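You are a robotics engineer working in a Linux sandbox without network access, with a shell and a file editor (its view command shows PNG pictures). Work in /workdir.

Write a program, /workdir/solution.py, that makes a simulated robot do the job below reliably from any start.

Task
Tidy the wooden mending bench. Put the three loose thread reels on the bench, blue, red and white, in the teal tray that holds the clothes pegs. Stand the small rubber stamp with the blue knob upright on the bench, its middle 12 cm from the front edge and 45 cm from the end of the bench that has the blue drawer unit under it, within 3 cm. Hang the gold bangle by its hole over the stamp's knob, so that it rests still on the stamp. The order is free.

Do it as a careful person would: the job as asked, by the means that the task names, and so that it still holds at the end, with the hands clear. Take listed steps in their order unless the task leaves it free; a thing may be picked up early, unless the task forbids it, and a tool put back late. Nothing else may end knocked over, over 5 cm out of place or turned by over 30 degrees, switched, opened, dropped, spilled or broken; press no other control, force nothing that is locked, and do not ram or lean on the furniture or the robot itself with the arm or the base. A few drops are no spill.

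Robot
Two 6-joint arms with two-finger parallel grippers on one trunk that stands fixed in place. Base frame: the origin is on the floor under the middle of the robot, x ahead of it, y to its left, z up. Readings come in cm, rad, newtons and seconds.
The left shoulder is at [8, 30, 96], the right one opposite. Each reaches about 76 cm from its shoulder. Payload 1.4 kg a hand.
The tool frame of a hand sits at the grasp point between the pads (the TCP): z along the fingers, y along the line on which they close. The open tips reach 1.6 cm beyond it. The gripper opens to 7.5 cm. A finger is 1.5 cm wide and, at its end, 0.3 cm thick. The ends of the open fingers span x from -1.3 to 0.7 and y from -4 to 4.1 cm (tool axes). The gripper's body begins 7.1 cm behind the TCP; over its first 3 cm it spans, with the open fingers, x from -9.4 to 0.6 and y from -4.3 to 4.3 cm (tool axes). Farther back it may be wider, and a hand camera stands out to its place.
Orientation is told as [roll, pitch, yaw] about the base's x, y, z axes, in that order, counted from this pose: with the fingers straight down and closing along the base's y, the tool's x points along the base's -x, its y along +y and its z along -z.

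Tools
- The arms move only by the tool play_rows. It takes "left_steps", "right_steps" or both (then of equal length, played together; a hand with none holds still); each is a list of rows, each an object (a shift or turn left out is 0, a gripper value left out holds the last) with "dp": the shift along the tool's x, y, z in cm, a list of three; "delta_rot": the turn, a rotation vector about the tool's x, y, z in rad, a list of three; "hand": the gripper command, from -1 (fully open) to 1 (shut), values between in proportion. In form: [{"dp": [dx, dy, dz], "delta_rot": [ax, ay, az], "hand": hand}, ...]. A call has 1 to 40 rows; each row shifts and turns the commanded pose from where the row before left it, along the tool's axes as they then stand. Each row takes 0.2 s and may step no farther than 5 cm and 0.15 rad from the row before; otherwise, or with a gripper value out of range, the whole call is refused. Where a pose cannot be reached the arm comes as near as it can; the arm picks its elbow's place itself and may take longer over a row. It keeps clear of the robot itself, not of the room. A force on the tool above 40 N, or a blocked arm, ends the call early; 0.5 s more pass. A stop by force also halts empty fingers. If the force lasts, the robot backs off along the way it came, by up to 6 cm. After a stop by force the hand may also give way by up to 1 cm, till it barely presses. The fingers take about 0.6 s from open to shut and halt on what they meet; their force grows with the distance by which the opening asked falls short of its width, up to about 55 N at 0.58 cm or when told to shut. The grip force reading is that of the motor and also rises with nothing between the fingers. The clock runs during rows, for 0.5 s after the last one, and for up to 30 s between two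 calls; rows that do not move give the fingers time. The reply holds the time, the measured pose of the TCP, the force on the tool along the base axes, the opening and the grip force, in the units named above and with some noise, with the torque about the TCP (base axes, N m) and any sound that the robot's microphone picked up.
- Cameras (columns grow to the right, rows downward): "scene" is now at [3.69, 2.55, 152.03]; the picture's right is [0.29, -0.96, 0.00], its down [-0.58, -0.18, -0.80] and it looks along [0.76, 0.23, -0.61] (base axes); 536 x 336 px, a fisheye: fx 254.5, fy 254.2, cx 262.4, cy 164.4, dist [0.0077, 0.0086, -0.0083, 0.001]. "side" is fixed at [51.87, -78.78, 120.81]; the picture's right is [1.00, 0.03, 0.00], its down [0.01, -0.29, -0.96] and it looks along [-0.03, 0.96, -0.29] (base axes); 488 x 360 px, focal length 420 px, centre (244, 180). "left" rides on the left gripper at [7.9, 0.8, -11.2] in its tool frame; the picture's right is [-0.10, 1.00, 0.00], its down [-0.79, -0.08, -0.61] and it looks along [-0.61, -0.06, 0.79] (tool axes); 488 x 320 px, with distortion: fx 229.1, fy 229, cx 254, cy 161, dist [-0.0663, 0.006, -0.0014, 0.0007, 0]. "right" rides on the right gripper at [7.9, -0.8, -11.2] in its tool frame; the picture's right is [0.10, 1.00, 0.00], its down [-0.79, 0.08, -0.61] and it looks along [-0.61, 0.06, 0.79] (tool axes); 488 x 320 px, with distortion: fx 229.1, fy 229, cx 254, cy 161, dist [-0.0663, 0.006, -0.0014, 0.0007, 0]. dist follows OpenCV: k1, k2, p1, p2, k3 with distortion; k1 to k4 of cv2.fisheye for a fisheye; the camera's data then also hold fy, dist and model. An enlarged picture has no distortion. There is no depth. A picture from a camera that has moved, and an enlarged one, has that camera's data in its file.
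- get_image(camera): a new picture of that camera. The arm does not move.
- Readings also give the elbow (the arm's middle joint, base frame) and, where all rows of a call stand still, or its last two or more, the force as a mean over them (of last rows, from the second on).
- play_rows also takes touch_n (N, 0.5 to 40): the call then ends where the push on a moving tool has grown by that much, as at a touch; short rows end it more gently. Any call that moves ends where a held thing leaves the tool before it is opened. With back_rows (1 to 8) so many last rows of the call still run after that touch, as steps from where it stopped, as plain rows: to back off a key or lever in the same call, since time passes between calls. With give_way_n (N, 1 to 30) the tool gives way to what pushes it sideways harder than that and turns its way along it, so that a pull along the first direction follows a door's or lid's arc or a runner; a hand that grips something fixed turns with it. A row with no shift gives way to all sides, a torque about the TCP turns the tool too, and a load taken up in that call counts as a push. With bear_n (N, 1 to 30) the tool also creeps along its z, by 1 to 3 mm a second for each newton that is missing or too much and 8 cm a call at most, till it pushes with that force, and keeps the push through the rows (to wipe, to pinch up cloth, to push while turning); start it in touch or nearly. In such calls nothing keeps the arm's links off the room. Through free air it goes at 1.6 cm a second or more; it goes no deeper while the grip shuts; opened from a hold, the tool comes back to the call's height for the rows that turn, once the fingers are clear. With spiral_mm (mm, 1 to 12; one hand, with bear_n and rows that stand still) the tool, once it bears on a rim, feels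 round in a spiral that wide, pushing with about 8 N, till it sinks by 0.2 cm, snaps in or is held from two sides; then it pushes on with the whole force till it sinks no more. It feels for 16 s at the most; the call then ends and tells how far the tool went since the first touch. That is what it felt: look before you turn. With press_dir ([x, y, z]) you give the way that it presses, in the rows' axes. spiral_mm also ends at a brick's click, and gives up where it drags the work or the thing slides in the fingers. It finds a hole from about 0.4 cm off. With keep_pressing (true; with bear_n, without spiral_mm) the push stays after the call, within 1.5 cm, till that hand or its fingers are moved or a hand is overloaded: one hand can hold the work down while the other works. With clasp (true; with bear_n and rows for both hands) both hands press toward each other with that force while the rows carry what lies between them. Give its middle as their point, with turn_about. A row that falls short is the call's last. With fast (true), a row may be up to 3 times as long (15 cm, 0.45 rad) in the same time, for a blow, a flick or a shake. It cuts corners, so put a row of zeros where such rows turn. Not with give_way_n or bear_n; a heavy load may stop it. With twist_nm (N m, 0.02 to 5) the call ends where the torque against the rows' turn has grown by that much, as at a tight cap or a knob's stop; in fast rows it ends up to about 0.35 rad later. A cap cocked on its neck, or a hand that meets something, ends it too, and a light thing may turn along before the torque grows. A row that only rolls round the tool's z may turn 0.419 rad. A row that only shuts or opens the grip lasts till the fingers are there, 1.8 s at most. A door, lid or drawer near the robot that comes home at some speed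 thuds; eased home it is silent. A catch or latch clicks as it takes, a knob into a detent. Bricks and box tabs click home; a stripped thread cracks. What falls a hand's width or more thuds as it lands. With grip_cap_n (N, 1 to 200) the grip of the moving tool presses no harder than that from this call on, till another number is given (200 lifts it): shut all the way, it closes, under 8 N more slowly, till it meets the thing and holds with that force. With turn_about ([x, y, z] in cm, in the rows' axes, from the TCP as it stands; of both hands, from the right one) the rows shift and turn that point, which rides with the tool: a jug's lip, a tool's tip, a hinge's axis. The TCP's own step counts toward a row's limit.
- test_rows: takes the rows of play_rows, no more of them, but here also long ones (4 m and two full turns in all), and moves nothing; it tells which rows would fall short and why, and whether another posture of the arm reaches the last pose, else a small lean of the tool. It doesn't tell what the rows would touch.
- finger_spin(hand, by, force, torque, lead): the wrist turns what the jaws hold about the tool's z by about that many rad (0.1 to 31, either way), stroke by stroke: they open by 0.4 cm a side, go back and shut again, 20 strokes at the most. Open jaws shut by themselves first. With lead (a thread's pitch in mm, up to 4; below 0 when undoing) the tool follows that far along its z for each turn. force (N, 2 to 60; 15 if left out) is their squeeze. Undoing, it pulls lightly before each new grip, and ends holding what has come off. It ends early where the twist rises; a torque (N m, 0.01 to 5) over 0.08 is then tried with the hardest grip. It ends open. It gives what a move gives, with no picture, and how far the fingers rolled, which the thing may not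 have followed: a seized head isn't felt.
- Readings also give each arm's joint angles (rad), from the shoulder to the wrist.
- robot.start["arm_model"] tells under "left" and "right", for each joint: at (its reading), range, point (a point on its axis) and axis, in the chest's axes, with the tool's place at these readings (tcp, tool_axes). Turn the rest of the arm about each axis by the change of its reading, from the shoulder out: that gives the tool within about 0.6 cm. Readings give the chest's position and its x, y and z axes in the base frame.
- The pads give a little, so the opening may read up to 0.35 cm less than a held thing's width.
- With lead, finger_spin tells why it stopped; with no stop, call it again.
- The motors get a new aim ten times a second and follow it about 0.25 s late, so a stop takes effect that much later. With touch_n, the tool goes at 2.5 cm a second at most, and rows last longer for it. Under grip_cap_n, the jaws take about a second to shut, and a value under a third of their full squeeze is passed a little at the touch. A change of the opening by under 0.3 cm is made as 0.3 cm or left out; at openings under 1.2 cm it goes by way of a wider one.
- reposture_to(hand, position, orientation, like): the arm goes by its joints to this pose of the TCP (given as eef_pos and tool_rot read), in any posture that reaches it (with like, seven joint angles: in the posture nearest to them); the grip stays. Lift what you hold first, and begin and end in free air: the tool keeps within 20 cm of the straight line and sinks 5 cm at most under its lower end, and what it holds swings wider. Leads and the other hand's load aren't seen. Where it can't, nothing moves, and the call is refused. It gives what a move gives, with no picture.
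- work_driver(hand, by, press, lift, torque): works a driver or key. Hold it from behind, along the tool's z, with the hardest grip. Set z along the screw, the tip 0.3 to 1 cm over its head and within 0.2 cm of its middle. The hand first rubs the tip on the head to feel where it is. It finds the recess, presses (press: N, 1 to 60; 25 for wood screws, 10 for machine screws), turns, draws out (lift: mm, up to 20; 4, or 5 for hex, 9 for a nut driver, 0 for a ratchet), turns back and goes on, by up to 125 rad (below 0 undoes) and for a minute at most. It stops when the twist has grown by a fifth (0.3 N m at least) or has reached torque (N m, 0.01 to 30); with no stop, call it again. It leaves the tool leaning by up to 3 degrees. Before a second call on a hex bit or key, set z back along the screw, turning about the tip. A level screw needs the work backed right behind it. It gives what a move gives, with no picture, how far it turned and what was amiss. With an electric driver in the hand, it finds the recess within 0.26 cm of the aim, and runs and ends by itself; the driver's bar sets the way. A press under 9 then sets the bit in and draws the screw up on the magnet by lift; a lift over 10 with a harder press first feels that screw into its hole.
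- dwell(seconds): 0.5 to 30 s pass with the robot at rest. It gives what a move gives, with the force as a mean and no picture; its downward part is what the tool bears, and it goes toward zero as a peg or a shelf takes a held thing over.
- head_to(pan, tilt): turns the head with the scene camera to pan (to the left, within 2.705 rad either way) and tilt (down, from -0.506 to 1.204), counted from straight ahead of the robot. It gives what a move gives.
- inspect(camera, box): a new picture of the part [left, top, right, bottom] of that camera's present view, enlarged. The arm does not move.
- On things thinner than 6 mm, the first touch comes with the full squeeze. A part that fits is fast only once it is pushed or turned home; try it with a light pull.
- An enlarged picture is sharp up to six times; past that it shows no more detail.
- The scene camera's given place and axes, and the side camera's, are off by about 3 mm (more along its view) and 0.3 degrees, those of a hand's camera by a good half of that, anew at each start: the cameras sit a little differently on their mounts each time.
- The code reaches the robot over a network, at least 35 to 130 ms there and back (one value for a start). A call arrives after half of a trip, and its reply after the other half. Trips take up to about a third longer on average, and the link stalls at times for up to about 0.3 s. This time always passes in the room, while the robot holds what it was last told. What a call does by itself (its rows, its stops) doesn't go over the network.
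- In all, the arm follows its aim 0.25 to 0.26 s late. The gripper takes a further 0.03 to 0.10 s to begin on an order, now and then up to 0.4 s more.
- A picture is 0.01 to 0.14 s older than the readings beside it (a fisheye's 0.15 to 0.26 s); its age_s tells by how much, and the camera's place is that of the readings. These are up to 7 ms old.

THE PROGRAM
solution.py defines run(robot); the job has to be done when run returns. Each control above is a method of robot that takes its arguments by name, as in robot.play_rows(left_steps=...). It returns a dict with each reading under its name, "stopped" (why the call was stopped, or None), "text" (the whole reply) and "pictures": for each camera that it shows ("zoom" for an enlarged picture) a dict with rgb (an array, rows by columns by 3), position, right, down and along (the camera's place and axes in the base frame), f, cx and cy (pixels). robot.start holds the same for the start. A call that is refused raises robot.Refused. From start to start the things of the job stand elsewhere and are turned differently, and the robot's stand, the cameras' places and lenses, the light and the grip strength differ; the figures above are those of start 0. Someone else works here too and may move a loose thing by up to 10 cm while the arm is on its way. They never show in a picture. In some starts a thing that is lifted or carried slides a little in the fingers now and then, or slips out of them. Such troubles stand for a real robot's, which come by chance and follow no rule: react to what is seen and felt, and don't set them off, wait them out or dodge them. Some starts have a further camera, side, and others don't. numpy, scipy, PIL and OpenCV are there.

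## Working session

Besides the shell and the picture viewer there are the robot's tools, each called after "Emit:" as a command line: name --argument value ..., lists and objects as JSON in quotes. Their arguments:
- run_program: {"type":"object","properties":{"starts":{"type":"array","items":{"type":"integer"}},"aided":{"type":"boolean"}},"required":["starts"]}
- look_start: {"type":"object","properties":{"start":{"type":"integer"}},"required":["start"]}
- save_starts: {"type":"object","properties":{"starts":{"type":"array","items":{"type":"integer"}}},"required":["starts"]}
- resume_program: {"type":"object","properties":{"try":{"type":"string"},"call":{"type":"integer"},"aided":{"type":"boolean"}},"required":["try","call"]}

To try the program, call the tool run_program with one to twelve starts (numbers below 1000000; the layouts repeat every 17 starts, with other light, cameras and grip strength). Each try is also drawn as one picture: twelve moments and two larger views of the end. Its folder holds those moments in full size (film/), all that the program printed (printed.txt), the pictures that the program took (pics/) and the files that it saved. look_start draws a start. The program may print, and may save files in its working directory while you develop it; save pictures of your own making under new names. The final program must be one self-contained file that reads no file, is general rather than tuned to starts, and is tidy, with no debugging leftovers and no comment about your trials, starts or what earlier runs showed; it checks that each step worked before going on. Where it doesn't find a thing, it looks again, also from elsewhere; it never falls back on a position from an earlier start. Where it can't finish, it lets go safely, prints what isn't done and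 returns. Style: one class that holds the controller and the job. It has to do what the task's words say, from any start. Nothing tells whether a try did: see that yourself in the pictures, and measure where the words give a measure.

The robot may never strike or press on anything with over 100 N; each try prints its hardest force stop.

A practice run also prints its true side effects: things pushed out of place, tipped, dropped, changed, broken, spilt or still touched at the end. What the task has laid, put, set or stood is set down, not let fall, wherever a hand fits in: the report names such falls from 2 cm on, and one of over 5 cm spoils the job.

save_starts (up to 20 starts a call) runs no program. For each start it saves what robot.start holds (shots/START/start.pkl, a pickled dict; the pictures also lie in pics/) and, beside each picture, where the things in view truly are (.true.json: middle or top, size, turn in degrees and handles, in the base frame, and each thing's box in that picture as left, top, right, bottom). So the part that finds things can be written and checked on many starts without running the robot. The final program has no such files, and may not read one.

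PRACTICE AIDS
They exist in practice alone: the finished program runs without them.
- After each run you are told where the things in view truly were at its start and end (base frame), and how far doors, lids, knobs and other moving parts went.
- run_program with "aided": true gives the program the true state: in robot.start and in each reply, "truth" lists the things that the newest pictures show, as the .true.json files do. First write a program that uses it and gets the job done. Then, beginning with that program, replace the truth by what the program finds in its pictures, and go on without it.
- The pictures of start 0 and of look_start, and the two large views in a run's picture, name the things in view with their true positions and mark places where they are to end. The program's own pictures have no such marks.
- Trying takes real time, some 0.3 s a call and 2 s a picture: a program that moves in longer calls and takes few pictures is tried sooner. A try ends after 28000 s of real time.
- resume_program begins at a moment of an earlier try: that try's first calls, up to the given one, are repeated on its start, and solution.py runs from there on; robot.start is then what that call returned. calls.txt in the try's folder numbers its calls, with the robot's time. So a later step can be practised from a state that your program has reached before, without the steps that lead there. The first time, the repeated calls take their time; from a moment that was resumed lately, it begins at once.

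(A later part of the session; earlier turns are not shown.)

```bash
cd /workdir && sed -n 330,760p job.py
```

```text
    """How much more each edge point shows its colour on the inner side than on the outer."""
    result = np.zeros(pixels.shape[:-1], np.float32)
    for colour in set(colours):
        own = colours == colour
        at, step = pixels[..., own, :], normals[own] * reach
        result[..., own] = sample(view.maps[colour], at - step) - sample(view.maps[colour], at + step)
    return result * sample(view.free, pixels)


def scan(view, name, place, axes, shifts, reach):
    """The score and pose of the best of these shifts of a thing."""
    points, normals, colours = outline(view, name, place, axes)
    scale = view.focal[0] / np.linalg.norm(view.position - place)
    pixels = project(view, points[::2] + shifts[:, None])
    scores = contrast(view, pixels, normals[::2], colours[::2], max(reach * scale, 2)).mean(1)
    return scores.max(), place + shifts[scores.argmax()], axes


def refine(view, name, place, axes, slack, frame=np.eye(3)):
    """Snap a thing's outline to the picture. slack: about how far it may shift and turn on each axis of the frame."""
    slack, total, steps = np.array(slack, float), np.zeros(6), np.linspace(-2, 2, 41)
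    for width in (0.3, 0.3, 0.22, 0.22, 0.15, 0.15, 0.1, 0.1, 0.1):
        points, normals, colours = outline(view, name, place, axes)
        scale = view.focal[0] / np.linalg.norm(view.position - place)
        pixels = project(view, points)
        offsets = steps * max(width * scale, 1.2)
        line = pixels + offsets[:, None, None] * normals
        jump = np.linalg.norm(sample(view.rgb, line + normals) - sample(view.rgb, line - normals), axis=-1)
        jump /= sample(view.rgb, line).mean((0, 2)) + 20
        agree = np.clip(contrast(view, line, normals, colours, max(0.13 * scale, 2)), 0, 1)
        edge = jump / (jump + 0.15) * (0.15 + 0.85 * agree) * sample(view.free, line)
        best = (edge * np.exp(-0.5 * steps[:, None] ** 2)).argmax(0)
        weight, miss = edge[best, np.arange(len(best))], offsets[best] / scale
        motions = [*frame.T, *(np.cross(axis, points - place) for axis in frame.T)]
        slope = np.stack([((project(view, points + 0.01 * m) - pixels) * normals).sum(1) for m in motions], 1)
        slope *= 100 / scale
        change = np.zeros(6)
        for _ in range(4):
            weighted = slope.T * weight / (1 + ((miss - slope @ change) / (0.5 * width)) ** 2) / 0.08 ** 2
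            change = np.linalg.solve(weighted @ slope + np.diag(slack ** -2), weighted @ miss - total / slack ** 2)
        total += change
        place, axes = place + frame @ change[:3], turn(frame @ change[3:]) @ axes
    free = sample(view.free, pixels)
    score = (weight * np.exp(-0.5 * (miss / max(0.1, 1.2 / scale)) ** 2)).sum() / max(free.sum(), 0.45 * len(free))
    if name in REELS:
        axis, eye = axes[:, 2], view.position - place
        thread = project(view, place + 1.2 * unit(eye - axis * (eye @ axis)) + span(1, 0.25)[:, None] * axis)
        shown, colours = sample(view.free, thread), ('white', 'grey') if name == 'white reel' else name.split()[:1]
        fill = sum(sample(view.maps[colour], thread) for colour in colours)
        score *= ramp((fill * shown).sum() / max(shown.sum(), 2), 0, 0.4)
    return Record(name=name, place=place, axes=axes, score=score)


def best_fit(view, name, poses, shifts, slack, reach=0.2, frame=np.eye(3)):
    scans = sorted((scan(view, name, *pose, shifts, reach) for pose in poses), key=lambda found: -found[0])
    fits = [refine(view, name, place, axes, slack, frame) for _, place, axes in scans[:5]]
    return max(fits, key=lambda fit: fit.score)


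def peg_colours(view, points):
    pixels = project(view, points)
    return np.stack([sample(view.maps[colour], pixels) for colour in ('red', 'blue', 'yellow')], -1)


def match_pegs(view, points, colours):
    """The shift of the points at which the view shows these peg colours best, and how alike they then are."""
    shift = np.zeros(3)
    for half, step in ((3.0, 0.6), (0.6, 0.2), (0.2, 0.1)):
        shifts = shift + lattice(*[span(half, step)] * 3)
        free = sample(view.free, project(view, points + shifts[:, None]))[..., None]
        seen = peg_colours(view, points + shifts[:, None])
        alike = 2 * (free * seen * colours).sum((1, 2)) / ((free * (seen ** 2 + colours ** 2)).sum((1, 2)) + 20)
        best = np.argmax(alike - 0.012 * (shifts ** 2).sum(1))
        shift = shifts[best]
    return shift, alike[best]


def bench_edge(view, start, outward, half_length):
    """A point on the edge of the bench top near start, and the direction from it into the bench."""
    along, across = np.cross(UP, outward), span(5, 0.1)
    found = []
    for way in (turn(angle * UP) for angle in span(0.12, 0.006)):
        pixels = project(view, start + across[:, None, None] * (way @ outward)
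                         + span(half_length, 0.5)[:, None] * (way @ along))
        wood = (sample(view.maps['wood'], pixels) * ramp(sample(view.light, pixels), -0.7, -0.3)).mean(1)
        drop = wood[:-6] - wood[6:]
        found.append((drop.max(), start + across[drop.argmax() + 3] * (way @ outward), -way @ outward))
    drop, point, inward = max(found, key=lambda edge: edge[0])
    if drop < 0.2:
        raise Setback('an edge of the bench is not in sight')
    face = max((point - view.position) @ inward, 0) * BENCH_FACE / (view.position[2] - BENCH)
    return point + face * inward, inward        # where the side face shows, the wood seems to reach farther out


class BenchJob:
    def __init__(self, robot):
        self.robot, self.reading = robot, robot.start
        self.arms = {hand: self.arm_of(hand) for hand in SIDE}
        self.aim = {hand: self.read_pose(hand) for hand in SIDE}            # the commanded poses
        self.error = dict.fromkeys(SIDE, NO_ERROR)                          # true tool pose in the one that is read
        self.sighted = set()                                                # hands whose error has been measured
        self.held = {}                                                      # hand: thing, posed in the tool frame
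        self.things = {}                                                    # name: thing that is not in a hand
        self.first_seen = {}                                                # name: its place then, and that view
        self.tries = dict.fromkeys(SOLIDS, 0)
        self.misses = dict.fromkeys(SOLIDS, 0)                              # looks in vain from a hand, in a row
        self.gazes = [(0, 0.9), (0.3, 0.75), (0, 0.58), (-0.3, 1.0)]        # pan and tilt of the head, best first
        self.failed_grips = []
        self.head = self.scene = self.overview = self.inward = self.goal = self.pegs = None

    # ------------------------------------------------------------------ arms

    def arm_of(self, hand):
        """The arm's six joints in the base frame, with a first guess at how far friction makes each one lag."""
        model = {key: np.array(value, float) for key, value in self.reading['arm_model'][hand].items()}
        chest, origin = np.array(self.reading['chest axes']), np.array(self.reading['chest position'])
        used = np.any(model['axis'], axis=1)
        return Record(used=used, zero=model['at'][used], limits=model['range'][used],
                      points=model['point'][used] @ chest + origin, spins=unit(model['axis'][used]) @ chest,
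                      tip=model['tcp'] @ chest + origin, axes=(model['tool_axes'] @ chest).T,
                      friction=np.array([2, 10, 6, 6, 4, 1]) / 1000)

    def joints(self, hand):
        return np.array(self.reading[hand + '_joint angles'])[self.arms[hand].used]

    def kinematics(self, hand, joints):
        """For each row of joint angles: the tool's place, its turn, and how each joint moves it (turns times 20)."""
        arm = self.arms[hand]
        spin, shift, lines = Rotation.identity(len(joints)), 0, []
        for angles, zero, point, way in zip(joints.T, arm.zero, arm.points, arm.spins):
            lines.append((spin.apply(way), spin.apply(point) + shift))
            spin = spin * Rotation.from_rotvec(np.outer(angles - zero, way))
            shift = lines[-1][1] - spin.apply(point)
        tip = spin.apply(arm.tip) + shift
        return tip, spin, np.stack([np.c_[np.cross(way, tip - point), 20 * way] for way, point in lines], 1)

    def read_pose(self, hand, reading=None):
        reading = reading or self.reading
        axes = Rotation.from_euler('xyz', reading[hand + '_tool_rot']).as_matrix() @ FINGERS_DOWN
        return np.array(reading[hand + '_eef_pos'], float), axes

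    def pose(self, hand):
        (place, axes), (shift, twist) = self.read_pose(hand), self.error[hand]
        return place + axes @ shift, axes @ twist

    def as_read(self, hand, place, axes):
        shift, twist = self.error[hand]
        return place - axes @ twist.T @ shift, axes @ twist.T

    def opening(self, hand):
        return self.reading[hand + '_grip_width']

    @staticmethod
    def bearing(hand, place):
        return heading(place - [6, 30 * SIDE[hand], 0])

    @staticmethod
    def reach(hand, place):
        return apart(place, np.array([6, 30 * SIDE[hand], 0]))

    def reachable(self, hand, poses):
        """For each pose, whether the arm gets there with its elbow bent and no joint at a limit."""
        arm = self.arms[hand]
        places, axes = map(np.array, zip(*(self.as_read(hand, *pose) for pose in poses)))
        wanted = Rotation.from_matrix(axes @ arm.axes.T)
        joints = np.tile([0, 0.5, 1.5, 0.5, 1.57, 0], (len(places), 1))
        joints[:, 0] = arm.spins[0, 2] * heading((places - arm.points[0]).T)
        for _ in range(25):
            tip, spin, slope = self.kinematics(hand, joints)
            miss = np.c_[places - tip, 20 * (wanted * spin.inv()).as_rotvec()]
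            step = np.linalg.solve(slope @ slope.transpose(0, 2, 1) + 2 * np.eye(6), slope @ miss[..., None])[..., 0]
            joints = np.clip(joints + np.clip(step, -0.4, 0.4), arm.limits[:, 0] + 0.08, arm.limits[:, 1] - 0.08)
        return (np.linalg.norm(miss, axis=1) < 0.15) & (joints[:, 2] > 0.66) & (joints[:, 2] < 2.6)

    def joint_steps(self, hand, place, axes):
        """How far each joint is from a nearby pose, and how the joints move the tool."""
        now, now_axes = self.read_pose(hand)
        slope = self.kinematics(hand, self.joints(hand)[None])[2][0]
        miss = np.r_[place - now, 20 * turn_of(axes @ now_axes.T)]
        return np.linalg.solve(slope @ slope.T + 2 * np.eye(6), slope @ miss), slope

    def play(self, hand, aims, step):
        """Lead the commanded pose through these aims, and ease it into the last."""
        poses = [self.aim[hand]]
        for aim in aims:
            poses += between(poses[-1], aim, step)
        poses[-1:] = [blend(poses[-2], poses[-1], share) for share in (0.55, 0.85, 0.97, 1)]
        for first in range(0, len(poses) - 1, 40):
            part = poses[first:first + 41]
            rows = [{'dp': (a[1].T @ (b[0] - a[0])).tolist(), 'delta_rot': turn_of(a[1].T @ b[1]).tolist()}
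                    for a, b in zip(part, part[1:])]
            self.reading = self.robot.play_rows(**{hand + '_steps': rows})
            fell_short = 'out of reach' in self.reading['text']
            self.aim[hand] = self.read_pose(hand) if self.reading['stopped'] or fell_short else part[-1]
            if hand in self.held and self.opening(hand) < self.held[hand].width - 0.5:
                raise Setback(f'the {self.held.pop(hand).name} has left the hand')
            if self.reading['stopped']:
                raise Setback(self.reading['stopped'])
            if fell_short:
                raise OutOfReach(f'the {hand} arm cannot go that way')

    def move(self, hand, place, axes, tolerance=0.3, step=1.5, corrections=2):
        """A short straight move that makes up for the friction of the soft joints. Tells whether it got there."""
        arm, (place, axes) = self.arms[hand], self.as_read(hand, place, axes)
        for _ in range(1 + corrections):
            now, now_axes = self.read_pose(hand)
            if np.abs(place - now).max() < tolerance and np.linalg.norm(turn_of(axes.T @ now_axes)) < 0.03:
                return True
            need, slope = self.joint_steps(hand, place, axes)
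            lag, before = self.joint_steps(hand, *self.aim[hand])[0], self.joints(hand)
            lead = np.sign(need) * np.clip(lag * np.sign(need), arm.friction, 0.025)
            lead = np.where(abs(need) < 0.002, lag / 2, lead) @ slope
            self.play(hand, [(place + lead[:3], turn(lead[3:] / 20) @ axes)], step)
            lag, moved = self.joint_steps(hand, *self.aim[hand])[0], self.joints(hand) - before
            arm.friction += 0.3 * (abs(moved) > 0.008) * (np.clip(lag * np.sign(moved), 0, 0.02) - arm.friction)
        return np.abs(place - self.read_pose(hand)[0]).max() < tolerance + 0.4

    def set_opening(self, hand, opening, force=20):
        rows = [{'hand': 1 - opening / 3.75}]
        self.reading = self.robot.play_rows(**{hand + '_steps': rows}, grip_cap_n=force)

    def clearance(self, poses, points, but=()):
        """The least gap between these tool-frame points and the things on the bench, for each pose."""
        places, axes = map(np.array, zip(*poses))
        cloud = points @ axes.transpose(0, 2, 1) + places[:, None]
        gaps = [distance_to(thing, cloud).min(1) for name, thing in self.things.items() if name not in but]
        heights = cloud[..., 2] - BENCH + 1.5 * (points[:, 2] > -1.5)      # only the tips may skim the bench
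        return np.min(gaps + [heights.min(1)], 0)

    def travel(self, hand, place, axes):
        """Go to a pose by the lowest of a few routes that is within reach and clears the things."""
        start, load = self.pose(hand), self.held.get(hand)
        points = hand_points(self.opening(hand))
        if load:
            points = np.vstack([points, thing_points(load.name) @ load.axes.T + load.place])
        enough = min(2.0, self.clearance([start, (place, axes)], points).min() - 0.1)
        best, wide_turn = None, load and np.linalg.norm(turn_of(start[1].T @ axes)) > 1.7
        for height in np.arange(BENCH + 4 if load else TRAVEL_HEIGHT, TRAVEL_HEIGHT + 7, 1.5):
            for back in (0, 4, 9):
                route = [(p + UP * max(height - p[2], 0) - back * turn(self.bearing(hand, p) * UP)[:, 0], r)
                         for p, r in (start, (place, axes))] + [(place, axes)]
                poses = [pose for a, b in zip([start] + route, route) for pose in between(a, b, 1.5)]
                gap = self.clearance(poses, points).min()
                tests = route[:2] + (between(*route[:2], 9)[::3] if wide_turn else [])
                if (best is None or gap > best[0]) and self.reachable(hand, tests).all():
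                    best = gap, route
                if best and best[0] >= enough:
                    return self.play(hand, [self.as_read(hand, *pose) for pose in best[1]], 2.5 if load else 3.5)
        if best is None or best[0] < min(0.3, enough):
            raise Setback('no free way for the hand')
        return self.play(hand, [self.as_read(hand, *pose) for pose in best[1]], 2.0)

    def park(self, hand):
        """Take the hand up and out of the scene camera's view of the things."""
        spot = np.array([25.0, 44 * SIDE[hand], BENCH + 19]), tool_axes(0.5 * SIDE[hand], 0.3)
        place, axes = self.pose(hand)
        if np.linalg.norm(place - spot[0]) > 5:
            way = turn(self.bearing(hand, place) * UP)[:, 0]
            spare = np.clip(self.reach(hand, place) - 48, 0, 6)
            lowest = (hand_points(self.opening(hand)) @ axes.T + place)[:, 2].min()
            above = place + UP * max(TRAVEL_HEIGHT - 0.5 - lowest, 0) - spare * way
            try:
                self.play(hand, [self.as_read(hand, above, axes), self.as_read(hand, *spot)], 3.5)
            except OutOfReach:
                angles = Rotation.from_matrix(spot[1] @ FINGERS_DOWN).as_euler('xyz').tolist()
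                self.reading = self.robot.reposture_to(hand=hand, position=spot[0].tolist(), orientation=angles,
                                                       like=self.robot.start[hand + '_joint angles'])
                self.aim[hand] = self.read_pose(hand)

    # ------------------------------------------------------------------ scene camera

    def zoom(self, name, camera, points):
        """An enlarged view that takes in these points."""
        pixels = project(camera, points)
        half = np.maximum(np.ptp(pixels, axis=0) / 2, 45)
        middle = (pixels.min(0) + pixels.max(0)) / 2
        half = np.minimum(half, camera.size / 2)
        middle = np.clip(middle, half, camera.size - half)
        box = [int(edge) for edge in (*(middle - half), *(middle + half))]
        return view_of(self.robot.inspect(camera=name, box=box)['pictures']['zoom'])

    def turn_head(self, gaze):
        if self.head is None or self.head.gaze != gaze:
            self.robot.head_to(pan=gaze[0], tilt=gaze[1])
            self.reading = self.robot.dwell(seconds=0.5)
            self.head = view_of(self.robot.get_image(camera='scene')['pictures']['scene'])
            self.head.gaze = gaze

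    def glare(self, gaze):
        """The share of the bench before the robot that is overexposed to plain white from this head pose."""
        self.turn_head(gaze)
        pixels = project(self.head, lattice(np.arange(40, 62), np.arange(-35, 40), [BENCH]))
        return (sample(self.head.rgb, pixels).min(1) > 245).mean()

    def scene_view(self, points):
        view = self.zoom('scene', self.head, points)
        ball = 5.5 * unit(lattice([-1, 0, 1], [-1, 0, 1], [-1, 0, 1]))
        for hand in SIDE:
            place, axes = self.pose(hand)
            for side in (1, -1):
                hide(view, finger_points(self.opening(hand) - 0.6, side) * [1, 1.15, 1] @ axes.T + place)
            hide(view, lattice([-9.5, 3], [-4.5, 4.5], [-7, -19]) @ axes.T + place)
            hide(view, lattice([0, 10.5], [-2.5, 2.5], [-10, -14]) @ axes.T + place)
            hide(view, np.vstack([place - 19 * axes[:, 2] + ball, self.reading[hand + '_elbow'] + ball]))
        return view

    def measure_bench(self):
        """Find the front edge and the end that has the blue drawer unit under it, and from them the stamp's place."""
        xs, ys = np.arange(20, 80, 0.5), np.arange(-130, 130, 0.5)
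        pixels = project(self.head, lattice(xs, ys, [BENCH]).reshape(len(xs), len(ys), 3))
        wood, white, blue = (sample(self.head.maps[colour], pixels) > 0.5 for colour in ('wood', 'white', 'blue'))
        lit = sample(self.head.light, pixels) > -0.45
        profile = (lit & (wood | white))[:, abs(ys) < 30].mean(1)
        row = 8 + np.argmax([profile[k:k + 8].mean() - profile[k - 8:k].mean() for k in range(8, 64)])
        wood = (lit & wood)[row:row + 52].astype(np.uint8)
        broad = cv2.morphologyEx(wood, cv2.MORPH_OPEN, np.ones((3, 9), np.uint8))
        count, labels, stats, _ = cv2.connectedComponentsWithStats(broad)
        if count < 2:
            raise Setback('the bench is not in sight')
        top = labels == 1 + stats[1:, cv2.CC_STAT_AREA].argmax()
        ends = ys[top.any(0) & (wood[:12].sum(0) > 3)][[0, -1]]
        drawers = blue[:row].sum(0) * (ys > ends[0]) * (ys < ends[1])
        if drawers.sum() < 50 + 0.7 * blue[:row].sum():
            raise Setback('the drawer unit is not in sight')
        side = 1 if np.average(ys, weights=drawers) > ends.mean() else -1
        corner = np.array([xs[row], ends[int(side > 0)], BENCH])
        view = self.scene_view(corner + lattice([-6, 32], [8 * side, -75 * side], [0]))
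        front, self.inward = bench_edge(view, corner + [0, -40 * side, 0], -np.eye(3)[0], 28)
        along = side * np.cross(UP, self.inward)
        end, _ = bench_edge(view, corner + 16 * self.inward, along, 15)
        corner = front + (end - front) @ along * along
        face = project(view, corner + np.arange(3, 7, 0.5)[:, None] * along - BENCH_FACE / 2 * UP)
        if sample(view.maps['wood'], face).mean() > 0.8:
            raise Setback('the end of the bench is not in sight')
        self.goal = corner + FROM_FRONT * self.inward - FROM_END * along

    def bench_points(self, depths, sides):
        """Points of the bench top, by depth from its front edge and by distance to the left of the stamp's place."""
        return self.goal + (lattice(depths, sides) - [FROM_FRONT, 0]) @ [self.inward, np.cross(UP, self.inward)]

    def search(self, view, name, lying, tiles):
        """The best fit of a thing within 4 cm of any of these points of the bench."""
        if name == 'tray':
            yaws, step = np.arange(0, np.pi, np.pi / 24), 1.0
        elif lying:
            yaws, step = np.arange(0, 2 * np.pi if name == 'stamp' else np.pi, np.pi / 10), 0.4
        else:
            yaws, step = np.arange(0, np.pi, np.pi / 8) if name == 'stamp' else [0], 0.4
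        attitudes = [turn(yaw * UP) @ turn([np.pi / 2 * lying, 0, 0]) for yaw in yaws]
        poses = [(tile + half_height(name, axes) * UP, axes) for axes in attitudes for tile in tiles]
        fit = best_fit(view, name, poses, lattice(span(4, step), span(4, step), [0]), [2, 2, 1e-3, 1e-3, 1e-3, 0.2],
                       0.7 * step)
        return self.track(view, fit)

    @staticmethod
    def track(view, thing):
        """The best fit of a thing near its last known pose."""
        yaws = {'tray': span(0.06, 0.03), 'stamp': span(0.25, 0.25)}.get(thing.name, [0])
        poses = [(thing.place, turn(yaw * UP) @ thing.axes) for yaw in yaws]
        return best_fit(view, thing.name, poses, lattice(span(1.5, 0.25), span(1.5, 0.25), [0]),
                        [2, 2, 1e-3, 1e-3, 1e-3, 0.15])

    def hung_bangle(self):
        """The best fit of the bangle round the stamp's knob, level on the block or tipped off it."""
        stamp = self.things['stamp']
        view = without(self.scene_view(surroundings(stamp, 4)), 'blue')
        foot, shifts = flat(stamp.place) + BENCH * UP, lattice(span(0.9, 0.3), span(0.9, 0.3), [0])
        level = [refine(view, 'bangle', flat(foot) + (BLOCK_TOP + RING_TUBE) * UP + shift, np.eye(3),
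                        [1, 1, 0.01, 0.003, 0.003, 1e-3]) for shift in shifts[::2]]
        lows = [turn(angle * UP)[:, 0] for angle in np.arange(12) * np.pi / 6]
        poses = [(foot + low + (RING_TUBE + 3 * tilt) * UP, turn(tilt * np.cross(UP, low)))
                 for low in lows for tilt in (0.45, 0.62)]
        tipped = best_fit(view, 'bangle', poses, shifts, [0.3, 0.3, 0.01, 0.01, 0.01, 1e-3])
        level = max(level, key=lambda fit: fit.score)
        fit = level if level.score > 0.85 * tipped.score else tipped
        fit.score *= 1.3                            # it stands out less from the dark block than from the wood
        return fit

    def lookalike(self, fit):
        """Whether a fit is only something alike, such as lay there already while the thing was elsewhere."""
        if fit.name not in self.first_seen:
            return not upright(fit) and fit.score < FOUND + 0.12
        place, view = self.first_seen[fit.name]
        return fit.name != 'tray' and apart(place, fit.place) > 3 and self.track(view, fit).score > 0.7 * fit.score

    def fits_of(self, name, thorough):
        """Fits of a thing in the scene: where it was, and then near there or, if thorough, anywhere."""
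        known, stamp = self.things.get(name), self.things.get('stamp')
        may_hang = name == 'bangle' and stamp is not None and upright(stamp)
        hung = may_hang and known and nested(known, stamp)
        others = [thing for other, thing in self.things.items() if other not in (name, 'tray')]
        if thorough and self.misses[name] > 1:      # what the hands keep missing may only look like the thing
            self.misses[name] = 0
            self.first_seen.pop(name, None)
            others.append(known)
        elif known:
            view = self.unhidden(self.scene, known)
            yield self.hung_bangle() if hung else self.track(view, known)
            shown = sample(view.free, project(view, outline(view, name, known.place, known.axes)[0])).mean()
            if shown < (0.3 if thorough else 0.6):
                return
        tiles = (self.bench_points(np.arange(3, 36, 8), np.arange(-44, 37, 8)) if thorough else
                 flat(known.place) + lattice(span(8, 8), span(8, 8), [BENCH]))
        view = without(self.scene, things=others)
        for lying in (False, True) if thorough and name in (*REELS, 'stamp') else (False,):
            for _ in range(3):
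                fit = self.search(view, name, lying, tiles)
                if fit.score < FOUND or not self.lookalike(fit):
                    yield fit
                    break
                view = without(view, things=[fit])
        if thorough and may_hang and not hung:
            yield self.hung_bangle()

    def survey(self, thorough=False):
        """Update what the scene camera shows of the things; returns the names of those that it has found."""
        self.scene = self.scene_view(self.bench_points([-2, 34], [-48, 36]))
        found = set()
        for name in ('tray', 'stamp', 'bangle', *REELS):
            known = self.things.get(name)
            fit = (thorough or known) and next((f for f in self.fits_of(name, thorough) if f.score >= FOUND), None)
            if fit:
                found.add(name)
                self.first_seen.setdefault(name, (fit.place, self.scene))
                if thorough or apart(fit.place, known.place) > 0.6 or fit.score > known.score - 0.03:
                    self.things[name] = fit
        return found

    def survey_fully(self):
        """Survey with the arms out of the way, from several head poses if something is missing."""
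        for hand in SIDE:
```

```bash
cd /workdir && sed -n 760,1300p job.py; cat hook.py; cat mk.sh
```

```text
        for hand in SIDE:
            self.park(hand)
        if self.head is None and self.glare(self.gazes[0]) > 0.01:
            self.gazes = sorted(self.gazes, key=self.glare)
        found = set()
        for gaze in self.gazes + self.gazes[:1]:
            self.turn_head(gaze)
            try:
                if self.goal is None:
                    self.measure_bench()
            except Setback as setback:
                print(f'Setback: {setback}.')
                continue
            found |= self.survey(thorough=True)
            self.overview = self.scene
            if len(found) == len(SOLIDS):
                break
        if 'tray' in found and (self.pegs is None or apart(self.pegs.tray_place, self.things['tray'].place) > 1):
            self.map_pegs()
        return found

    def over_rim(self, eye, points):
        """Which of these points in the tray the eye sees over its rim."""
        tray = self.things['tray']
        at_rim = points + (eye - points) * (RIM - points[..., 2:]) / np.maximum(eye[2] - points[..., 2:], 0.1)
        return (np.abs((at_rim - tray.place) @ tray.axes)[..., :2] < [9.4, 5.9]).all(-1)

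    def map_pegs(self):
        """Chart, in the tray's frame, the pegs' colours and how far from toppling a reel stands on them."""
        tray = self.things['tray']
        view = self.scene_view(thing_points('tray') @ tray.axes.T + tray.place)
        xs, ys = span(9, 0.15), span(5.4, 0.15)
        grid = lattice(xs, ys, [0]).reshape(len(xs), len(ys), 3)
        level = flat(grid @ tray.axes.T + tray.place)
        top, side = level + (PEG_TOP - 0.35) * UP, level + (PEG_TOP - 1.15) * UP
        pegs = sample(view.maps['teal'], project(view, top)) < 0.5
        pegs &= (sample(view.maps['teal'], project(view, side)) < 0.5) | ~self.over_rim(view.position, side)
        margin = np.full(pegs.shape, np.inf)
        foot = lattice(span(1.2, 0.15), span(1.2, 0.15))
        for angle in np.arange(12) * np.pi / 6:
            out = np.where(np.hypot(*foot.T) < 1.25, foot @ [np.cos(angle), np.sin(angle)], -9).reshape(17, 17)
            reach = np.full(pegs.shape, -1.0)
            for limit in np.arange(0, 1.2, 0.1):
                reach[cv2.dilate(pegs.astype(np.uint8), (out >= limit).astype(np.uint8), borderValue=0) > 0] = limit
            margin = np.minimum(margin, reach)
        margin = cv2.GaussianBlur(margin, (0, 0), 2.5)
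        inside = (np.abs(grid[..., 0]) < 6.4) & (np.abs(grid[..., 1]) < 3.9)
        marks = grid[::3, ::3].reshape(-1, 3) + (PEG_TOP - 0.5 - tray.place[2]) * UP
        self.pegs = Record(tray_place=tray.place, spots=grid[inside], margins=margin[inside], marks=marks,
                           colours=peg_colours(view, marks @ tray.axes.T + tray.place))

    # ------------------------------------------------------------------ hand cameras

    def hand_view(self, hand, points):
        """An enlarged view from the hand, placed by what is known of the hand's error, with the fingers hidden."""
        camera = camera_of(self.robot.start['pictures'][hand])
        place, axes = self.pose(hand)

        def carry(view, old_place, old_axes):
            spin = axes @ old_axes.T
            view.position, view.axes = place + spin @ (view.position - old_place), spin @ view.axes

        carry(camera, *self.read_pose(hand, self.robot.start))
        view = self.zoom(hand, camera, points)
        carry(view, *self.read_pose(hand))
        for side in (1, -1):
            hide(view, finger_points(self.opening(hand), side) @ axes.T + place)
        return view

    def sightline_gaps(self, eye, thing):
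        """Each other thing, with how near it comes to the lines from the eye to points all over this one."""
        targets = (0.8 * thing_points(thing.name)[::5]) @ thing.axes.T + thing.place
        lines = eye + np.linspace(0.1, 0.95, 18)[:, None, None] * (targets - eye)
        others = [*self.things.values(), *map(self.load_in_room, self.held)]
        return [(other, distance_to(other, lines).min(0)) for other in others if other.name != thing.name]

    def unhidden(self, view, thing):
        """The view without whatever stands in front of this thing."""
        blocking = [other for other, gaps in self.sightline_gaps(view.position, thing)
                    if gaps.min() < 0.5 and (other.name == 'bangle' or not nested(other, thing))]
        view = without(view, 'blue' if thing.name == 'bangle' else None, blocking)
        if thing.name in REELS and 'tray' in self.things and nested(self.things['tray'], thing):
            hide_near_walls(view, self.things['tray'])
        return view

    def sight(self, hand, thing, margin, view=None):
        """Look at a resting thing from the hand, to learn where the hand truly is. Tells whether it was there."""
        view = self.unhidden(view or self.hand_view(hand, surroundings(thing, margin + 0.7)), thing)
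        ray = unit(thing.place - view.position)
        across = unit(np.cross(ray, UP))
        shifts = lattice(span(margin, 0.2), span(margin, 0.2), span(0.7 * margin, 1.0))
        shifts = shifts @ [across, np.cross(ray, across), ray]
        seen = best_fit(view, thing.name, [(thing.place, thing.axes)], shifts, [2] * 3 + [0.07] * 3)
        off = np.linalg.norm(seen.place - thing.place)
        if seen.score < FOUND - 0.1 + 0.04 * off or off > 1.3 * margin:
            return False
        return self.correct(hand, thing.place, seen.place, thing.axes[:, 2], seen.axes[:, 2])

    def sight_pegs(self, hand):
        """Look at the pegs from a hand that is over the tray, to learn where it truly is."""
        tray = self.things['tray']
        marks = self.pegs.marks @ tray.axes.T + tray.place
        reels = [self.things[name] for name in REELS if self.in_tray(name)] + [self.load_in_room(hand)]
        view = without(self.hand_view(hand, marks), things=reels)
        shown = self.over_rim(view.position, marks)
        if shown.mean() < 0.15:
            return
        shift, alike = match_pegs(view, marks[shown], self.pegs.colours[shown])
        below = flat(self.load_in_room(hand).place) + PEG_TOP * UP
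        if alike < 0.45 or not self.correct(hand, below, below + shift, UP, UP):
            raise Setback('the pegs are not where they were')

    def correct(self, hand, known, seen, known_axis, seen_axis):
        """Change the hand's error so that a point and an axis that it has seen come to lie where they are known.

        Tells whether such an error is credible.
        """
        place, axes = self.pose(hand)
        lever = seen - (place - 18 * axes[:, 2])                # the error is mostly a turn at the wrist
        slope = np.vstack([np.cross(np.eye(3), lever).T / 0.7, np.cross(np.eye(3), seen_axis).T / 0.025,
                           np.eye(3) / (0.025 if hand in self.sighted else 0.07)])
        miss = np.r_[(known - seen) / 0.7, (known_axis - seen_axis) / 0.025, 0, 0, 0]
        spin = turn(np.linalg.lstsq(slope, miss, rcond=None)[0])
        read_place, read_axes = self.read_pose(hand)
        shift = read_axes.T @ (known + spin @ (place - seen) - read_place)
        if np.linalg.norm(shift) > MOST_ERROR:
            return False
        self.error[hand] = shift, read_axes.T @ spin @ axes
        self.sighted.add(hand)
        return True

    def load_in_room(self, hand):
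        (place, axes), load = self.pose(hand), self.held[hand]
        return Record(name=load.name, place=place + axes @ load.place, axes=axes @ load.axes, score=0)

    def check_load(self, hand, resting=False, view=None):
        """See whether the held thing has shifted: over the bench as the fingers shut, or in them since."""
        load, (place, axes) = self.load_in_room(hand), self.pose(hand)
        view = self.unhidden(view or self.hand_view(hand, surroundings(load, 2.0)), load)
        stays = [(load.place, load.axes)]
        if resting:
            seen = best_fit(view, load.name, stays, lattice(span(0.8, 0.2), span(0.8, 0.2), [0]),
                            [0.1, 0.1, 0.02, 0.005, 0.005, 0.05])
        else:
            doubt, self.held[hand].doubt = self.held[hand].doubt, 0.015
            seen = best_fit(view, load.name, stays, lattice([0], [0], np.arange(-1.5, 0.5, 0.1)),
                            [doubt, doubt, max(doubt, 0.1), 0.004, 0.004, 0.004])
            spins = [turn(angle * axes[:, 1]) for angle in span(0.6, 0.15)]
            give = [0.03, 0.005]
            if load.name == 'bangle':               # it can also roll about the part that is held
                spins += [turn(angle * np.cross(axes[:, 1], load.axes[:, 2])) for angle in span(0.6, 0.15)]
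                give = [0.1, 0.05]
            poses = [(place + spin @ (load.place - place), spin @ load.axes) for spin in spins]
            swung = best_fit(view, load.name, poses, lattice(span(1.2, 0.2), [0], span(1.2, 0.2)) @ axes.T,
                             [0.1, give[0], 0.1, give[1], 0.05, give[1]], frame=axes)
            if swung.score > max(1.2 * seen.score + 0.03, FOUND):
                seen = swung
        if seen.score >= FOUND - 0.1:
            self.held[hand].place, self.held[hand].axes = axes.T @ (seen.place - place), axes.T @ seen.axes

    # ------------------------------------------------------------------ planning

    def grips(self, hand, thing):
        """Ways to take a thing, as records of cost, tool pose, opening and the width to expect."""
        bearing, axis = self.bearing(hand, thing.place), thing.axes[:, 2]
        swings = span(1.0, 0.2)
        if not upright(thing):
            swings = wrap(heading(axis) + np.arange(4) * np.pi / 2 - bearing)
        for swing, pitch in lattice(swings[abs(swings) < 1.3], np.arange(0.35, 0.9, 0.1)):
            cost, axes = abs(swing) + 2 * abs(pitch - 0.5), tool_axes(bearing + swing, pitch)
            if thing.name == 'bangle':
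                tilt = turn(turn_between(UP, np.sign(axis[2]) * axis))
                for side in (1, -1):
                    axes = tool_axes(bearing + swing, pitch, -0.25 * side)
                    place = side * RING_RADIUS * unit(flat(axes[:, 1])) - axes @ [-0.1, 0, 1.1]
                    place = tips_at(place, axes, 1.0, -RING_TUBE - 0.05)
                    yield Record(cost=cost + 0.3 * (side != SIDE[hand]), place=thing.place + tilt @ place,
                                 axes=tilt @ axes, opening=2.6, width=0.9)
            elif upright(thing):
                rise, width = (2.1, 3.05) if thing.name == 'stamp' else (1.0, 2.55)
                yield Record(cost=cost, place=thing.place + rise * UP + axes @ [0.25, 0, 0], axes=axes,
                             opening=width + 2.2, width=width)
            elif thing.name in REELS or abs(axes[:, 1] @ axis) < 0.7:
                along, width = (2.3, 3.05) if thing.name == 'stamp' else (0, 2.5)
                width = 4.0 if abs(axes[:, 1] @ axis) > 0.7 else width
                place = tips_at(thing.place + along * axis - axes @ [-0.2, 0, 0.8], axes, width, BENCH + 0.3)
                yield Record(cost=cost, place=place, axes=axes, opening=width + 2.2, width=width)

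    @staticmethod
    def approach(thing, place, axes):
        """The poses from which a hand looks before it goes to this one: from well back, and from just above."""
        back = -unit(flat(axes[:, 2]))
        top = thing.place[2] + half_height(thing.name, thing.axes)
        far = flat(place + 11 * back) + UP * max(TRAVEL_HEIGHT, top + 4)
        near = flat(place + 1.5 * back) + UP * (top + 3.0)
        return (far, axes), (near, axes)

    def drops(self, hand, load, axes, spots):
        """The best tool pose in which to set a load down at one of the spots, or None."""
        points, load_points = hand_points(load.opening), thing_points(load.name) @ load.axes.T + load.place
        options = []
        for spot in spots:
            but = ['stamp'] if spot.on == 'stamp' else [load.name]
            rested = settling(axes @ load.axes, spot.stand) @ axes
            height = half_height(load.name, rested @ load.axes)
            for swing in span(2.1, 0.15) if spot.stand else span(1.0, 0.2):
                turned = turn((self.bearing(hand, spot.place) + swing - heading(-rested[:, 0])) * UP) @ rested
                place = spot.place + height * UP - turned @ load.place
                poses = [(place + rise * UP, turned) for rise in (0, 1.5, 3, spot.rise)]
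                gap = min(self.clearance(poses, points, but).min(), self.clearance(poses[1:], load_points, but).min())
                cost = spot.cost + 4 * max(1.3 - gap, 0) + spot.turn_cost(turned, turned @ load.axes)
                cost += np.linalg.norm(turn_of(axes.T @ turned)) - abs(swing) if spot.stand else abs(swing)
                if gap > 0.2:
                    options.append(Record(cost=cost, place=place, axes=turned, spot=spot))
        options = sorted(options, key=lambda option: option.cost)[:40]
        if options:
            poses = [(o.place + rise * UP, o.axes) for o in options for rise in (0, o.spot.rise + 1)]
            fine = self.reachable(hand, poses)
            return next((o for o, ok in zip(options, fine.reshape(-1, 2).all(1)) if ok), None)
        return None

    def plan(self, thing, spots):
        """The cheapest hand and grip that can take a thing to one of the spots, or None."""
        options = []
        for hand in SIDE:
            grips = list(self.grips(hand, thing))
            if not grips:
                continue
            fine = self.reachable(hand, [pose for grip in grips for pose in (
                (grip.place, grip.axes), (grip.place + 4.5 * UP, grip.axes),
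                *self.approach(thing, grip.place, grip.axes))])
            for grip in (grip for grip, ok in zip(grips, fine.reshape(-1, 4).all(1)) if ok):
                far, near = self.approach(thing, grip.place, grip.axes)
                gap = self.clearance(between(near, (grip.place, grip.axes), 1.0) + [near], hand_points(grip.opening),
                                     [thing.name]).min()
                grip.hand, grip.cost = hand, grip.cost + 4 * max(1.3 - gap, 0) + self.reach(hand, thing.place) / 30
                for place, weight in ((far[0], 2), (near[0], 3), (grip.place, 1)):
                    gaps = [gaps for _, gaps in self.sightline_gaps(place + grip.axes @ [7.9, 0, -11.2], thing)]
                    grip.cost += weight * ramp(np.min(gaps, 0, initial=1), 0.8, 0).mean()
                for other in self.failed_grips:
                    if other.hand == hand and apart(other.place, grip.place) < 2:
                        grip.cost += 3 * ramp(np.linalg.norm(turn_of(other.axes.T @ grip.axes)), 0.7, 0)
                if gap > 0.2:
                    options.append(grip)
        best, failed = None, set()
        for grip in sorted(options, key=lambda grip: grip.cost):
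            kind = grip.hand, *np.round(grip.axes[2], 2)
            if best and grip.cost > best.total - 0.3:
                break
            if kind not in failed:
< truncated lines 251-331 >
...   if apart(self.things[thing.name].place, thing.place) > 0.6:
            raise Setback(f'the {thing.name} has been moved')
        self.failed_grips.append(grip)
        if not self.sight(hand, thing, 3.0 if hand in self.sighted else 4.0):
            self.error[hand] = NO_ERROR
            self.sighted.discard(hand)
            self.misses[thing.name] += 1
            raise Setback(f'the {thing.name} is not where it was')
        self.misses[thing.name] = 0
        self.travel(hand, *near)
        if not self.sight(hand, thing, 1.6):
            raise Setback(f'the {thing.name} is not where it was')
        self.move(hand, *near, tolerance=0.7, corrections=1)
        if not self.move(hand, grip.place + 1.0 * UP, grip.axes, tolerance=0.4):
            raise Setback(f'the hand is blocked on its way to the {thing.name}')
        self.sight(hand, thing, 1.0)
        self.move(hand, grip.place, grip.axes, tolerance=0.25, step=0.5, corrections=1)
        self.set_opening(hand, 0)
        if abs(self.opening(hand) - grip.width) > 0.45:
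            self.set_opening(hand, grip.opening)
            raise Setback(f'the fingers have missed the {thing.name}')
        self.failed_grips.pop()
        place, axes = self.pose(hand)
        self.held[hand] = self.as_load(thing, grip, place, axes)
        del self.things[thing.name]
        self.check_load(hand, resting=True)
        self.move(hand, place + 2.0 * UP, grip.axes, tolerance=0.7, corrections=1)

    def drop_pose(self, hand, spots):
        drop = self.drops(hand, self.held[hand], self.pose(hand)[1], spots)
        if drop is None:
            raise Setback(f'no way to set the {self.held[hand].name} down')
        return drop

    def line_up(self, hand, spot):
        """Look at the load and at what it goes onto; returns the pose in which to set it down."""
        if spot.on == 'stamp':
            stamp, bangle = self.things['stamp'], self.load_in_room(hand)
            view = self.hand_view(hand, np.vstack([surroundings(bangle, 1.5), surroundings(stamp, 1.5)]))
            self.check_load(hand, view=view)
            threaded = bangle.place[2] < stamp.place[2] + 2
            if not self.sight(hand, stamp, 1.6, view) and not threaded:
                raise Setback('the stamp is not where it was')
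        else:
            self.check_load(hand)
            if spot.on == 'tray':
                self.sight_pegs(hand)
        return self.drop_pose(hand, [spot])

    def put(self, hand, find_spots):
        name = self.held[hand].name
        drop = self.drop_pose(hand, find_spots(name))
        for _ in range(3):
            self.travel(hand, drop.place + drop.spot.rise * UP, drop.axes)
            self.survey()
            spots, before = find_spots(name), drop.spot
            for spot in spots:
                spot.cost += 0.5 * (apart(spot.place, before.place) > 1)
            drop = self.drop_pose(hand, spots)
            if apart(drop.spot.place, before.place) <= 1:
                break
        else:
            raise Setback('things keep moving')
        for rise, tolerance in ((drop.spot.rise, 0.5), (1.5, 0.4)):
            drop = self.line_up(hand, drop.spot)
            self.move(hand, drop.place + rise * UP, drop.axes, tolerance)
        drop = self.line_up(hand, drop.spot)
        self.move(hand, drop.place + 0.7 * UP, drop.axes, tolerance=0.25, step=0.7, corrections=1)
        self.move(hand, drop.place - 0.1 * UP, drop.axes, tolerance=0.25, step=0.4, corrections=1)
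        if self.pose(hand)[0][2] > drop.place[2] + 1.0:
            raise Setback(f'the {name} does not get down')
        self.release(hand, drop.spot.place[2])

    def release(self, hand, support):
        """Leave the load on a support of this height: open the fingers a little and draw them off upward."""
        thing, load = self.load_in_room(hand), self.held.pop(hand)
        thing.axes = settling(thing.axes) @ thing.axes
        thing.place[2] = support + half_height(thing.name, thing.axes)
        self.things[thing.name] = thing
        self.set_opening(hand, load.opening)
        place, axes = self.pose(hand)
        aside = 1.2 * unit(flat(place - thing.place)) * (thing.name == 'bangle')
        self.move(hand, place + 1.8 * UP, axes, tolerance=0.7, step=0.6, corrections=1)
        self.move(hand, place + 5 * UP + aside, axes, tolerance=1.0, corrections=0)

    def transfer(self, name, find_spots):
        thing = self.things[name]
        grip = self.plan(thing, find_spots(name))
        if grip is None:
            find_spots = self.bare_spots            # hand it on by way of the bench
            grip = self.plan(thing, find_spots(name))
        if grip is None:
            raise Setback(f'no way to take the {name}')
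        self.pick(thing, grip)
        self.put(grip.hand, find_spots)

    def let_go(self, hand):
        """Lower a load straight down to what is under it, and open the hand."""
        load, (place, axes) = self.load_in_room(hand), self.pose(hand)
        under = {name for name, thing in self.things.items() if nested(thing, load)}
        support = PEG_TOP if 'tray' in under else BLOCK_TOP if 'stamp' in under else BENCH
        spare = load.place[2] - half_height(load.name, load.axes) - support
        with suppress(Setback):
            self.move(hand, place - spare * UP, axes, step=0.5, corrections=0)
        if hand in self.held:
            self.release(hand, support)

    def recover(self):
        """Set down whatever is still in a hand, on bare wood if that can be done."""
        for hand in list(self.held):
            try:
                self.put(hand, self.bare_spots)
            except (Setback, self.robot.Refused) as setback:
                print(f'Setback: {setback}.')
                if hand in self.held:
                    self.let_go(hand)

    # ------------------------------------------------------------------ the job

    def in_tray(self, name):
        return {'tray', name} <= self.things.keys() and nested(self.things['tray'], self.things[name])

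    def stamp_stands(self):
        stamp = self.things.get('stamp')
        return stamp is not None and stamp.axes[2, 2] > 0.9 and apart(stamp.place, self.goal) < 1.8

    def bangle_hangs(self):
        bangle, stamp = self.things.get('bangle'), self.things.get('stamp')
        return bool(bangle and stamp and upright(stamp) and nested(bangle, stamp) and bangle.place[2] > BLOCK_TOP)

    def next_step(self):
        """The most pressing step that can still be tried, as (thing, its spots), or None."""
        known = self.things.keys()
        reels = [name for name in REELS if name in known and self.pegs and not self.in_tray(name)]
        steps = [(name, self.tray_spots) for name in sorted(reels, key=lambda name: self.things[name].place[0])]
        if 'stamp' in known and not self.stamp_stands():
            bangle, stamp = self.things.get('bangle'), self.things['stamp']
            if bangle and (apart(bangle.place, self.goal) < 8 or nested(bangle, stamp)):
                steps.append(('bangle', self.bare_spots))
            else:
                steps.append(('stamp', self.stamp_spots if upright(stamp) else self.standing_spots))
        elif {'stamp', 'bangle'} <= known and not self.bangle_hangs():
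            steps.append(('bangle', self.knob_spots))
        return next((step for step in steps if self.tries[step[0]] < TRIES), None)

    def report(self, seen):
        done = {name: (self.in_tray(name), 'in the tray') for name in REELS}
        done['stamp'] = self.stamp_stands(), 'standing in its place'
        done['bangle'] = self.bangle_hangs(), 'resting on the stamp'
        for name, (is_done, state) in done.items():
            if not is_done:
                print(f'Not done: the {name} is not {state}.' if name in self.things else
                      f'Not done: the {name} was not found.')
            else:
                print(f'The {name} is {state}.' if name in seen else
                      f'The {name} was left {state}, but the last look did not show it.')

    def run(self):
        """Look, do the most pressing step, and look again to see whether it has worked."""
        seen = ()
        for _ in range(ROUNDS):
            try:
                self.recover()
                seen = self.survey_fully()
                step = self.next_step()
                if step is None:
                    break
                self.tries[step[0]] += 1
                self.transfer(*step)
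            except (Setback, self.robot.Refused) as setback:
                print(f'Setback: {setback}.')
            seen = ()
        for hand in list(self.held):
            with suppress(Setback, self.robot.Refused):
                self.let_go(hand)
                self.park(hand)
        self.report(seen)


def run(robot):
    BenchJob(robot).run()
# development only: logs calls, pictures and fits
import numpy as np, pickle, time, traceback, cv2, sys
def install(G):
    J=G['BenchJob']; log=open('log.txt','w'); fits=[]; state={'n':0,'fits':[],'view':None}
    np.set_printoptions(precision=2,suppress=True,linewidth=220)
    def say(*a): print(*a,file=log,flush=True)
    def wrap(name,after):
        if not hasattr(J,name): return
        f=getattr(J,name)
        def g(self,*a,**k):
            try: r=f(self,*a,**k)
            except G['Setback'] as e: say('  !!#%d'%state['n'],name,e); raise
            after(self,r,*a,**k); return r
        setattr(J,name,g)
    def played(s,r,hand,aims,step,**k):
        p,R=s.read_pose(hand); R_=s.reading
        extra=[x for x in R_['text'].split('\n') if not x.startswith(('left_','right_','left joints','right joints','che','head','clock','stops so far'))]
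        say('    play#%d'%state['n'],hand[0],'true',s.pose(hand)[0],'lag',s.aim[hand][0]-p,'F',R_[hand+'_force'],'w',R_[hand+'_grip_width'],extra or '')
    wrap('play',played)
    wrap('move',lambda s,r,hand,place,*a,**k:say('     miss',s.pose(hand)[0]-place,'' if r else 'NOT THERE'))
    wrap('set_opening',lambda s,r,hand,w,*a,**k:say('   open#%d'%state['n'],hand[0],round(w,2),'->',s.opening(hand),s.reading[hand+'_grasp_force'],s.pose(hand)[0],s.reading['stopped'] or ''))
    deg=lambda R:np.degrees(G['turn_of'](R))
    def draw(v,t,txt,size=220,grow=1.45):
        u=G['project'](v,G['outline'](v,t.name,t.place,t.axes)[0]); k=size/max(np.ptp(u,axis=0)*grow); o=(u.min(0)+u.max(0))/2-size/2/k
        raw=(v.raw[:,:,::-1]*(.7+.3*v.free[...,None])).astype(np.uint8)
        im=cv2.warpAffine(raw,np.array([[k,0,-k*(o[0]-.5)-.5],[0,k,-k*(o[1]-.5)-.5]]),(size,size),flags=cv2.INTER_CUBIC)
        for q in (u-o)*k: cv2.circle(im,tuple(np.floor(q).astype(int)),1,(0,255,0),-1)
        cv2.putText(im,f'{v.n} {txt}',(2,12),0,.42,(0,255,255),1); fits.append((v.n,im))
    def spy_fit(name):
        f=G[name]
        def g(view,*a,**k):
            t=f(view,*a,**k)
            if sys._getframe(1).f_code.co_name in('sight','check_load','hung_bangle'): state['fits'].append(t); state['view']=view
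            return t
        G[name]=g
    spy_fit('best_fit'); spy_fit('refine')
    def take():
        f=state['fits']; state['fits']=[]; return f,' '.join('%.2f'%t.score for t in f)
    def sighted(s,r,hand,thing,*a,**k):
        f,txt=take(); t=f[-1]; draw(state['view'],t,'see '+txt)
        say('   see#%d'%state['n'],t.name,txt,'' if r else 'FAILED','off',t.place-thing.place,'error',hand[0],s.error[hand][0],deg(s.error[hand][1]))
    wrap('sight',sighted)
    def loaded(s,r,hand,*a,**k):
        f,txt=take(); t=s.load_in_room(hand); draw(state['view'],t,'load '+txt); say('   load#%d'%state['n'],txt,s.held[hand].place,'up',t.axes[:,2])
    wrap('check_load',loaded)
    def hung(s,t):
        f,txt=take(); draw(state['view'],t,'hung '+txt); say('   hung#%d'%state['n'],txt,t.place,t.axes[:,2])
    wrap('hung_bangle',hung)
    mp=G['match_pegs']
    def match_pegs(v,points,colours):
        shift,alike=mp(v,points,colours); im=(v.raw[:,:,::-1]*(.6+.4*v.free[...,None])).astype(np.uint8).copy()
        for q,c in zip(G['project'](v,points+shift),colours):
            if c.max()>.5: cv2.circle(im,tuple(np.clip(q,-999,999).astype(int)),3,(255,255,255),-1)
        im=cv2.resize(im,None,fx=220/max(im.shape),fy=220/max(im.shape),interpolation=cv2.INTER_AREA); cv2.putText(im,f'{v.n} pegs {alike:.2f}',(2,12),0,.42,(0,255,255),1); fits.append((v.n,im))
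        say('   pegs#%d %.2f'%(v.n,alike),shift); return shift,alike
    G['match_pegs']=match_pegs
    wrap('survey',lambda s,r,*a,**k:say('  survey#%d'%state['n'],' '.join(f"{n[:4]}{t.place}{t.score:.2f}{'' if G['upright'](t) else 'L'}" if n in r else f'{n[:4]}?' for n,t in s.things.items())))
    wrap('measure_bench',lambda s,r:say('goal',s.goal,s.inward))
    wrap('plan',lambda s,g,t,sp:say('PLAN#%d'%state['n'],t.name,t.place,g and (g.hand,round(float(g.total),1),'z',g.axes[:,2],g.place)))
    wrap('drop_pose',lambda s,d,*a:say('   drop',d.spot.place,d.place,d.axes[:,2],round(float(d.cost),1)))
    import os,random
    if os.path.exists('/workdir/drop.txt'):
        todo=open('/workdir/drop.txt').read().split(); put=J.put
        def dropping(s,hand,spots):
            name=s.held[hand].name.split()[0]
            if name in todo:
                todo.remove(name); rnd=random.Random(int(s.goal[0]*1e4)+len(todo)); p,R=s.pose(hand); a=rnd.uniform(0,6.28)
                tilt=0 if name=='bangle' else .65
                axis=s.load_in_room(hand).axes[:,0]*rnd.choice((1,-1)) if name=='stamp' else np.array([np.cos(a),np.sin(a),0])
                s.play(hand,[s.as_read(hand,p+[0,0,4],R),s.as_read(hand,p+[-3,0,3],G['turn'](tilt*axis)@R)],2.0)
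                s.robot.play_rows(**{hand+'_steps':[{'hand':-.8}]}); s.robot.dwell(seconds=1)
                held=s.held.pop(hand); p,R=s.pose(hand); s.play(hand,[s.as_read(hand,p+[0,0,5],R)],2.0); s.held[hand]=held
                s.robot.play_rows(**{hand+'_steps':[{'hand':1}]},grip_cap_n=20); say('DROPPED',name)
            return put(s,hand,spots)
        J.put=dropping
    for n in('travel','pick','put'): wrap(n,lambda *a,**k:None)
    vo=G['view_of']
    def view_of(p):
        v=vo(p); v.raw=p['rgb']; v.n=state['n']; return v
    G['view_of']=view_of
    class Spy:
        def __init__(s,r): s._r=r; s.calls=[]
        def __getattr__(s,n):
            f=getattr(s._r,n)
            if not callable(f) or n=='Refused': return f
            def g(**k):
                r=f(**k); state['n']+=1; s.calls.append((n,k,r)); return r
            return g
    def run(robot):
        spy=Spy(robot); t0=time.time()
        try: J(spy).run()
        except Exception: say(traceback.format_exc()); print(traceback.format_exc()[-600:])
        say('real %.0fs calls %d'%(time.time()-t0,state['n'])); pickle.dump(fits,open('fits.pkl','wb')); pickle.dump((robot.start,spy.calls),open('calls.pkl','wb'))
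    G['run']=run
cp job.py solution.py; printf "\nimport sys; sys.path.insert(0,'/workdir'); import hook; hook.install(globals())\n" >> solution.py
```

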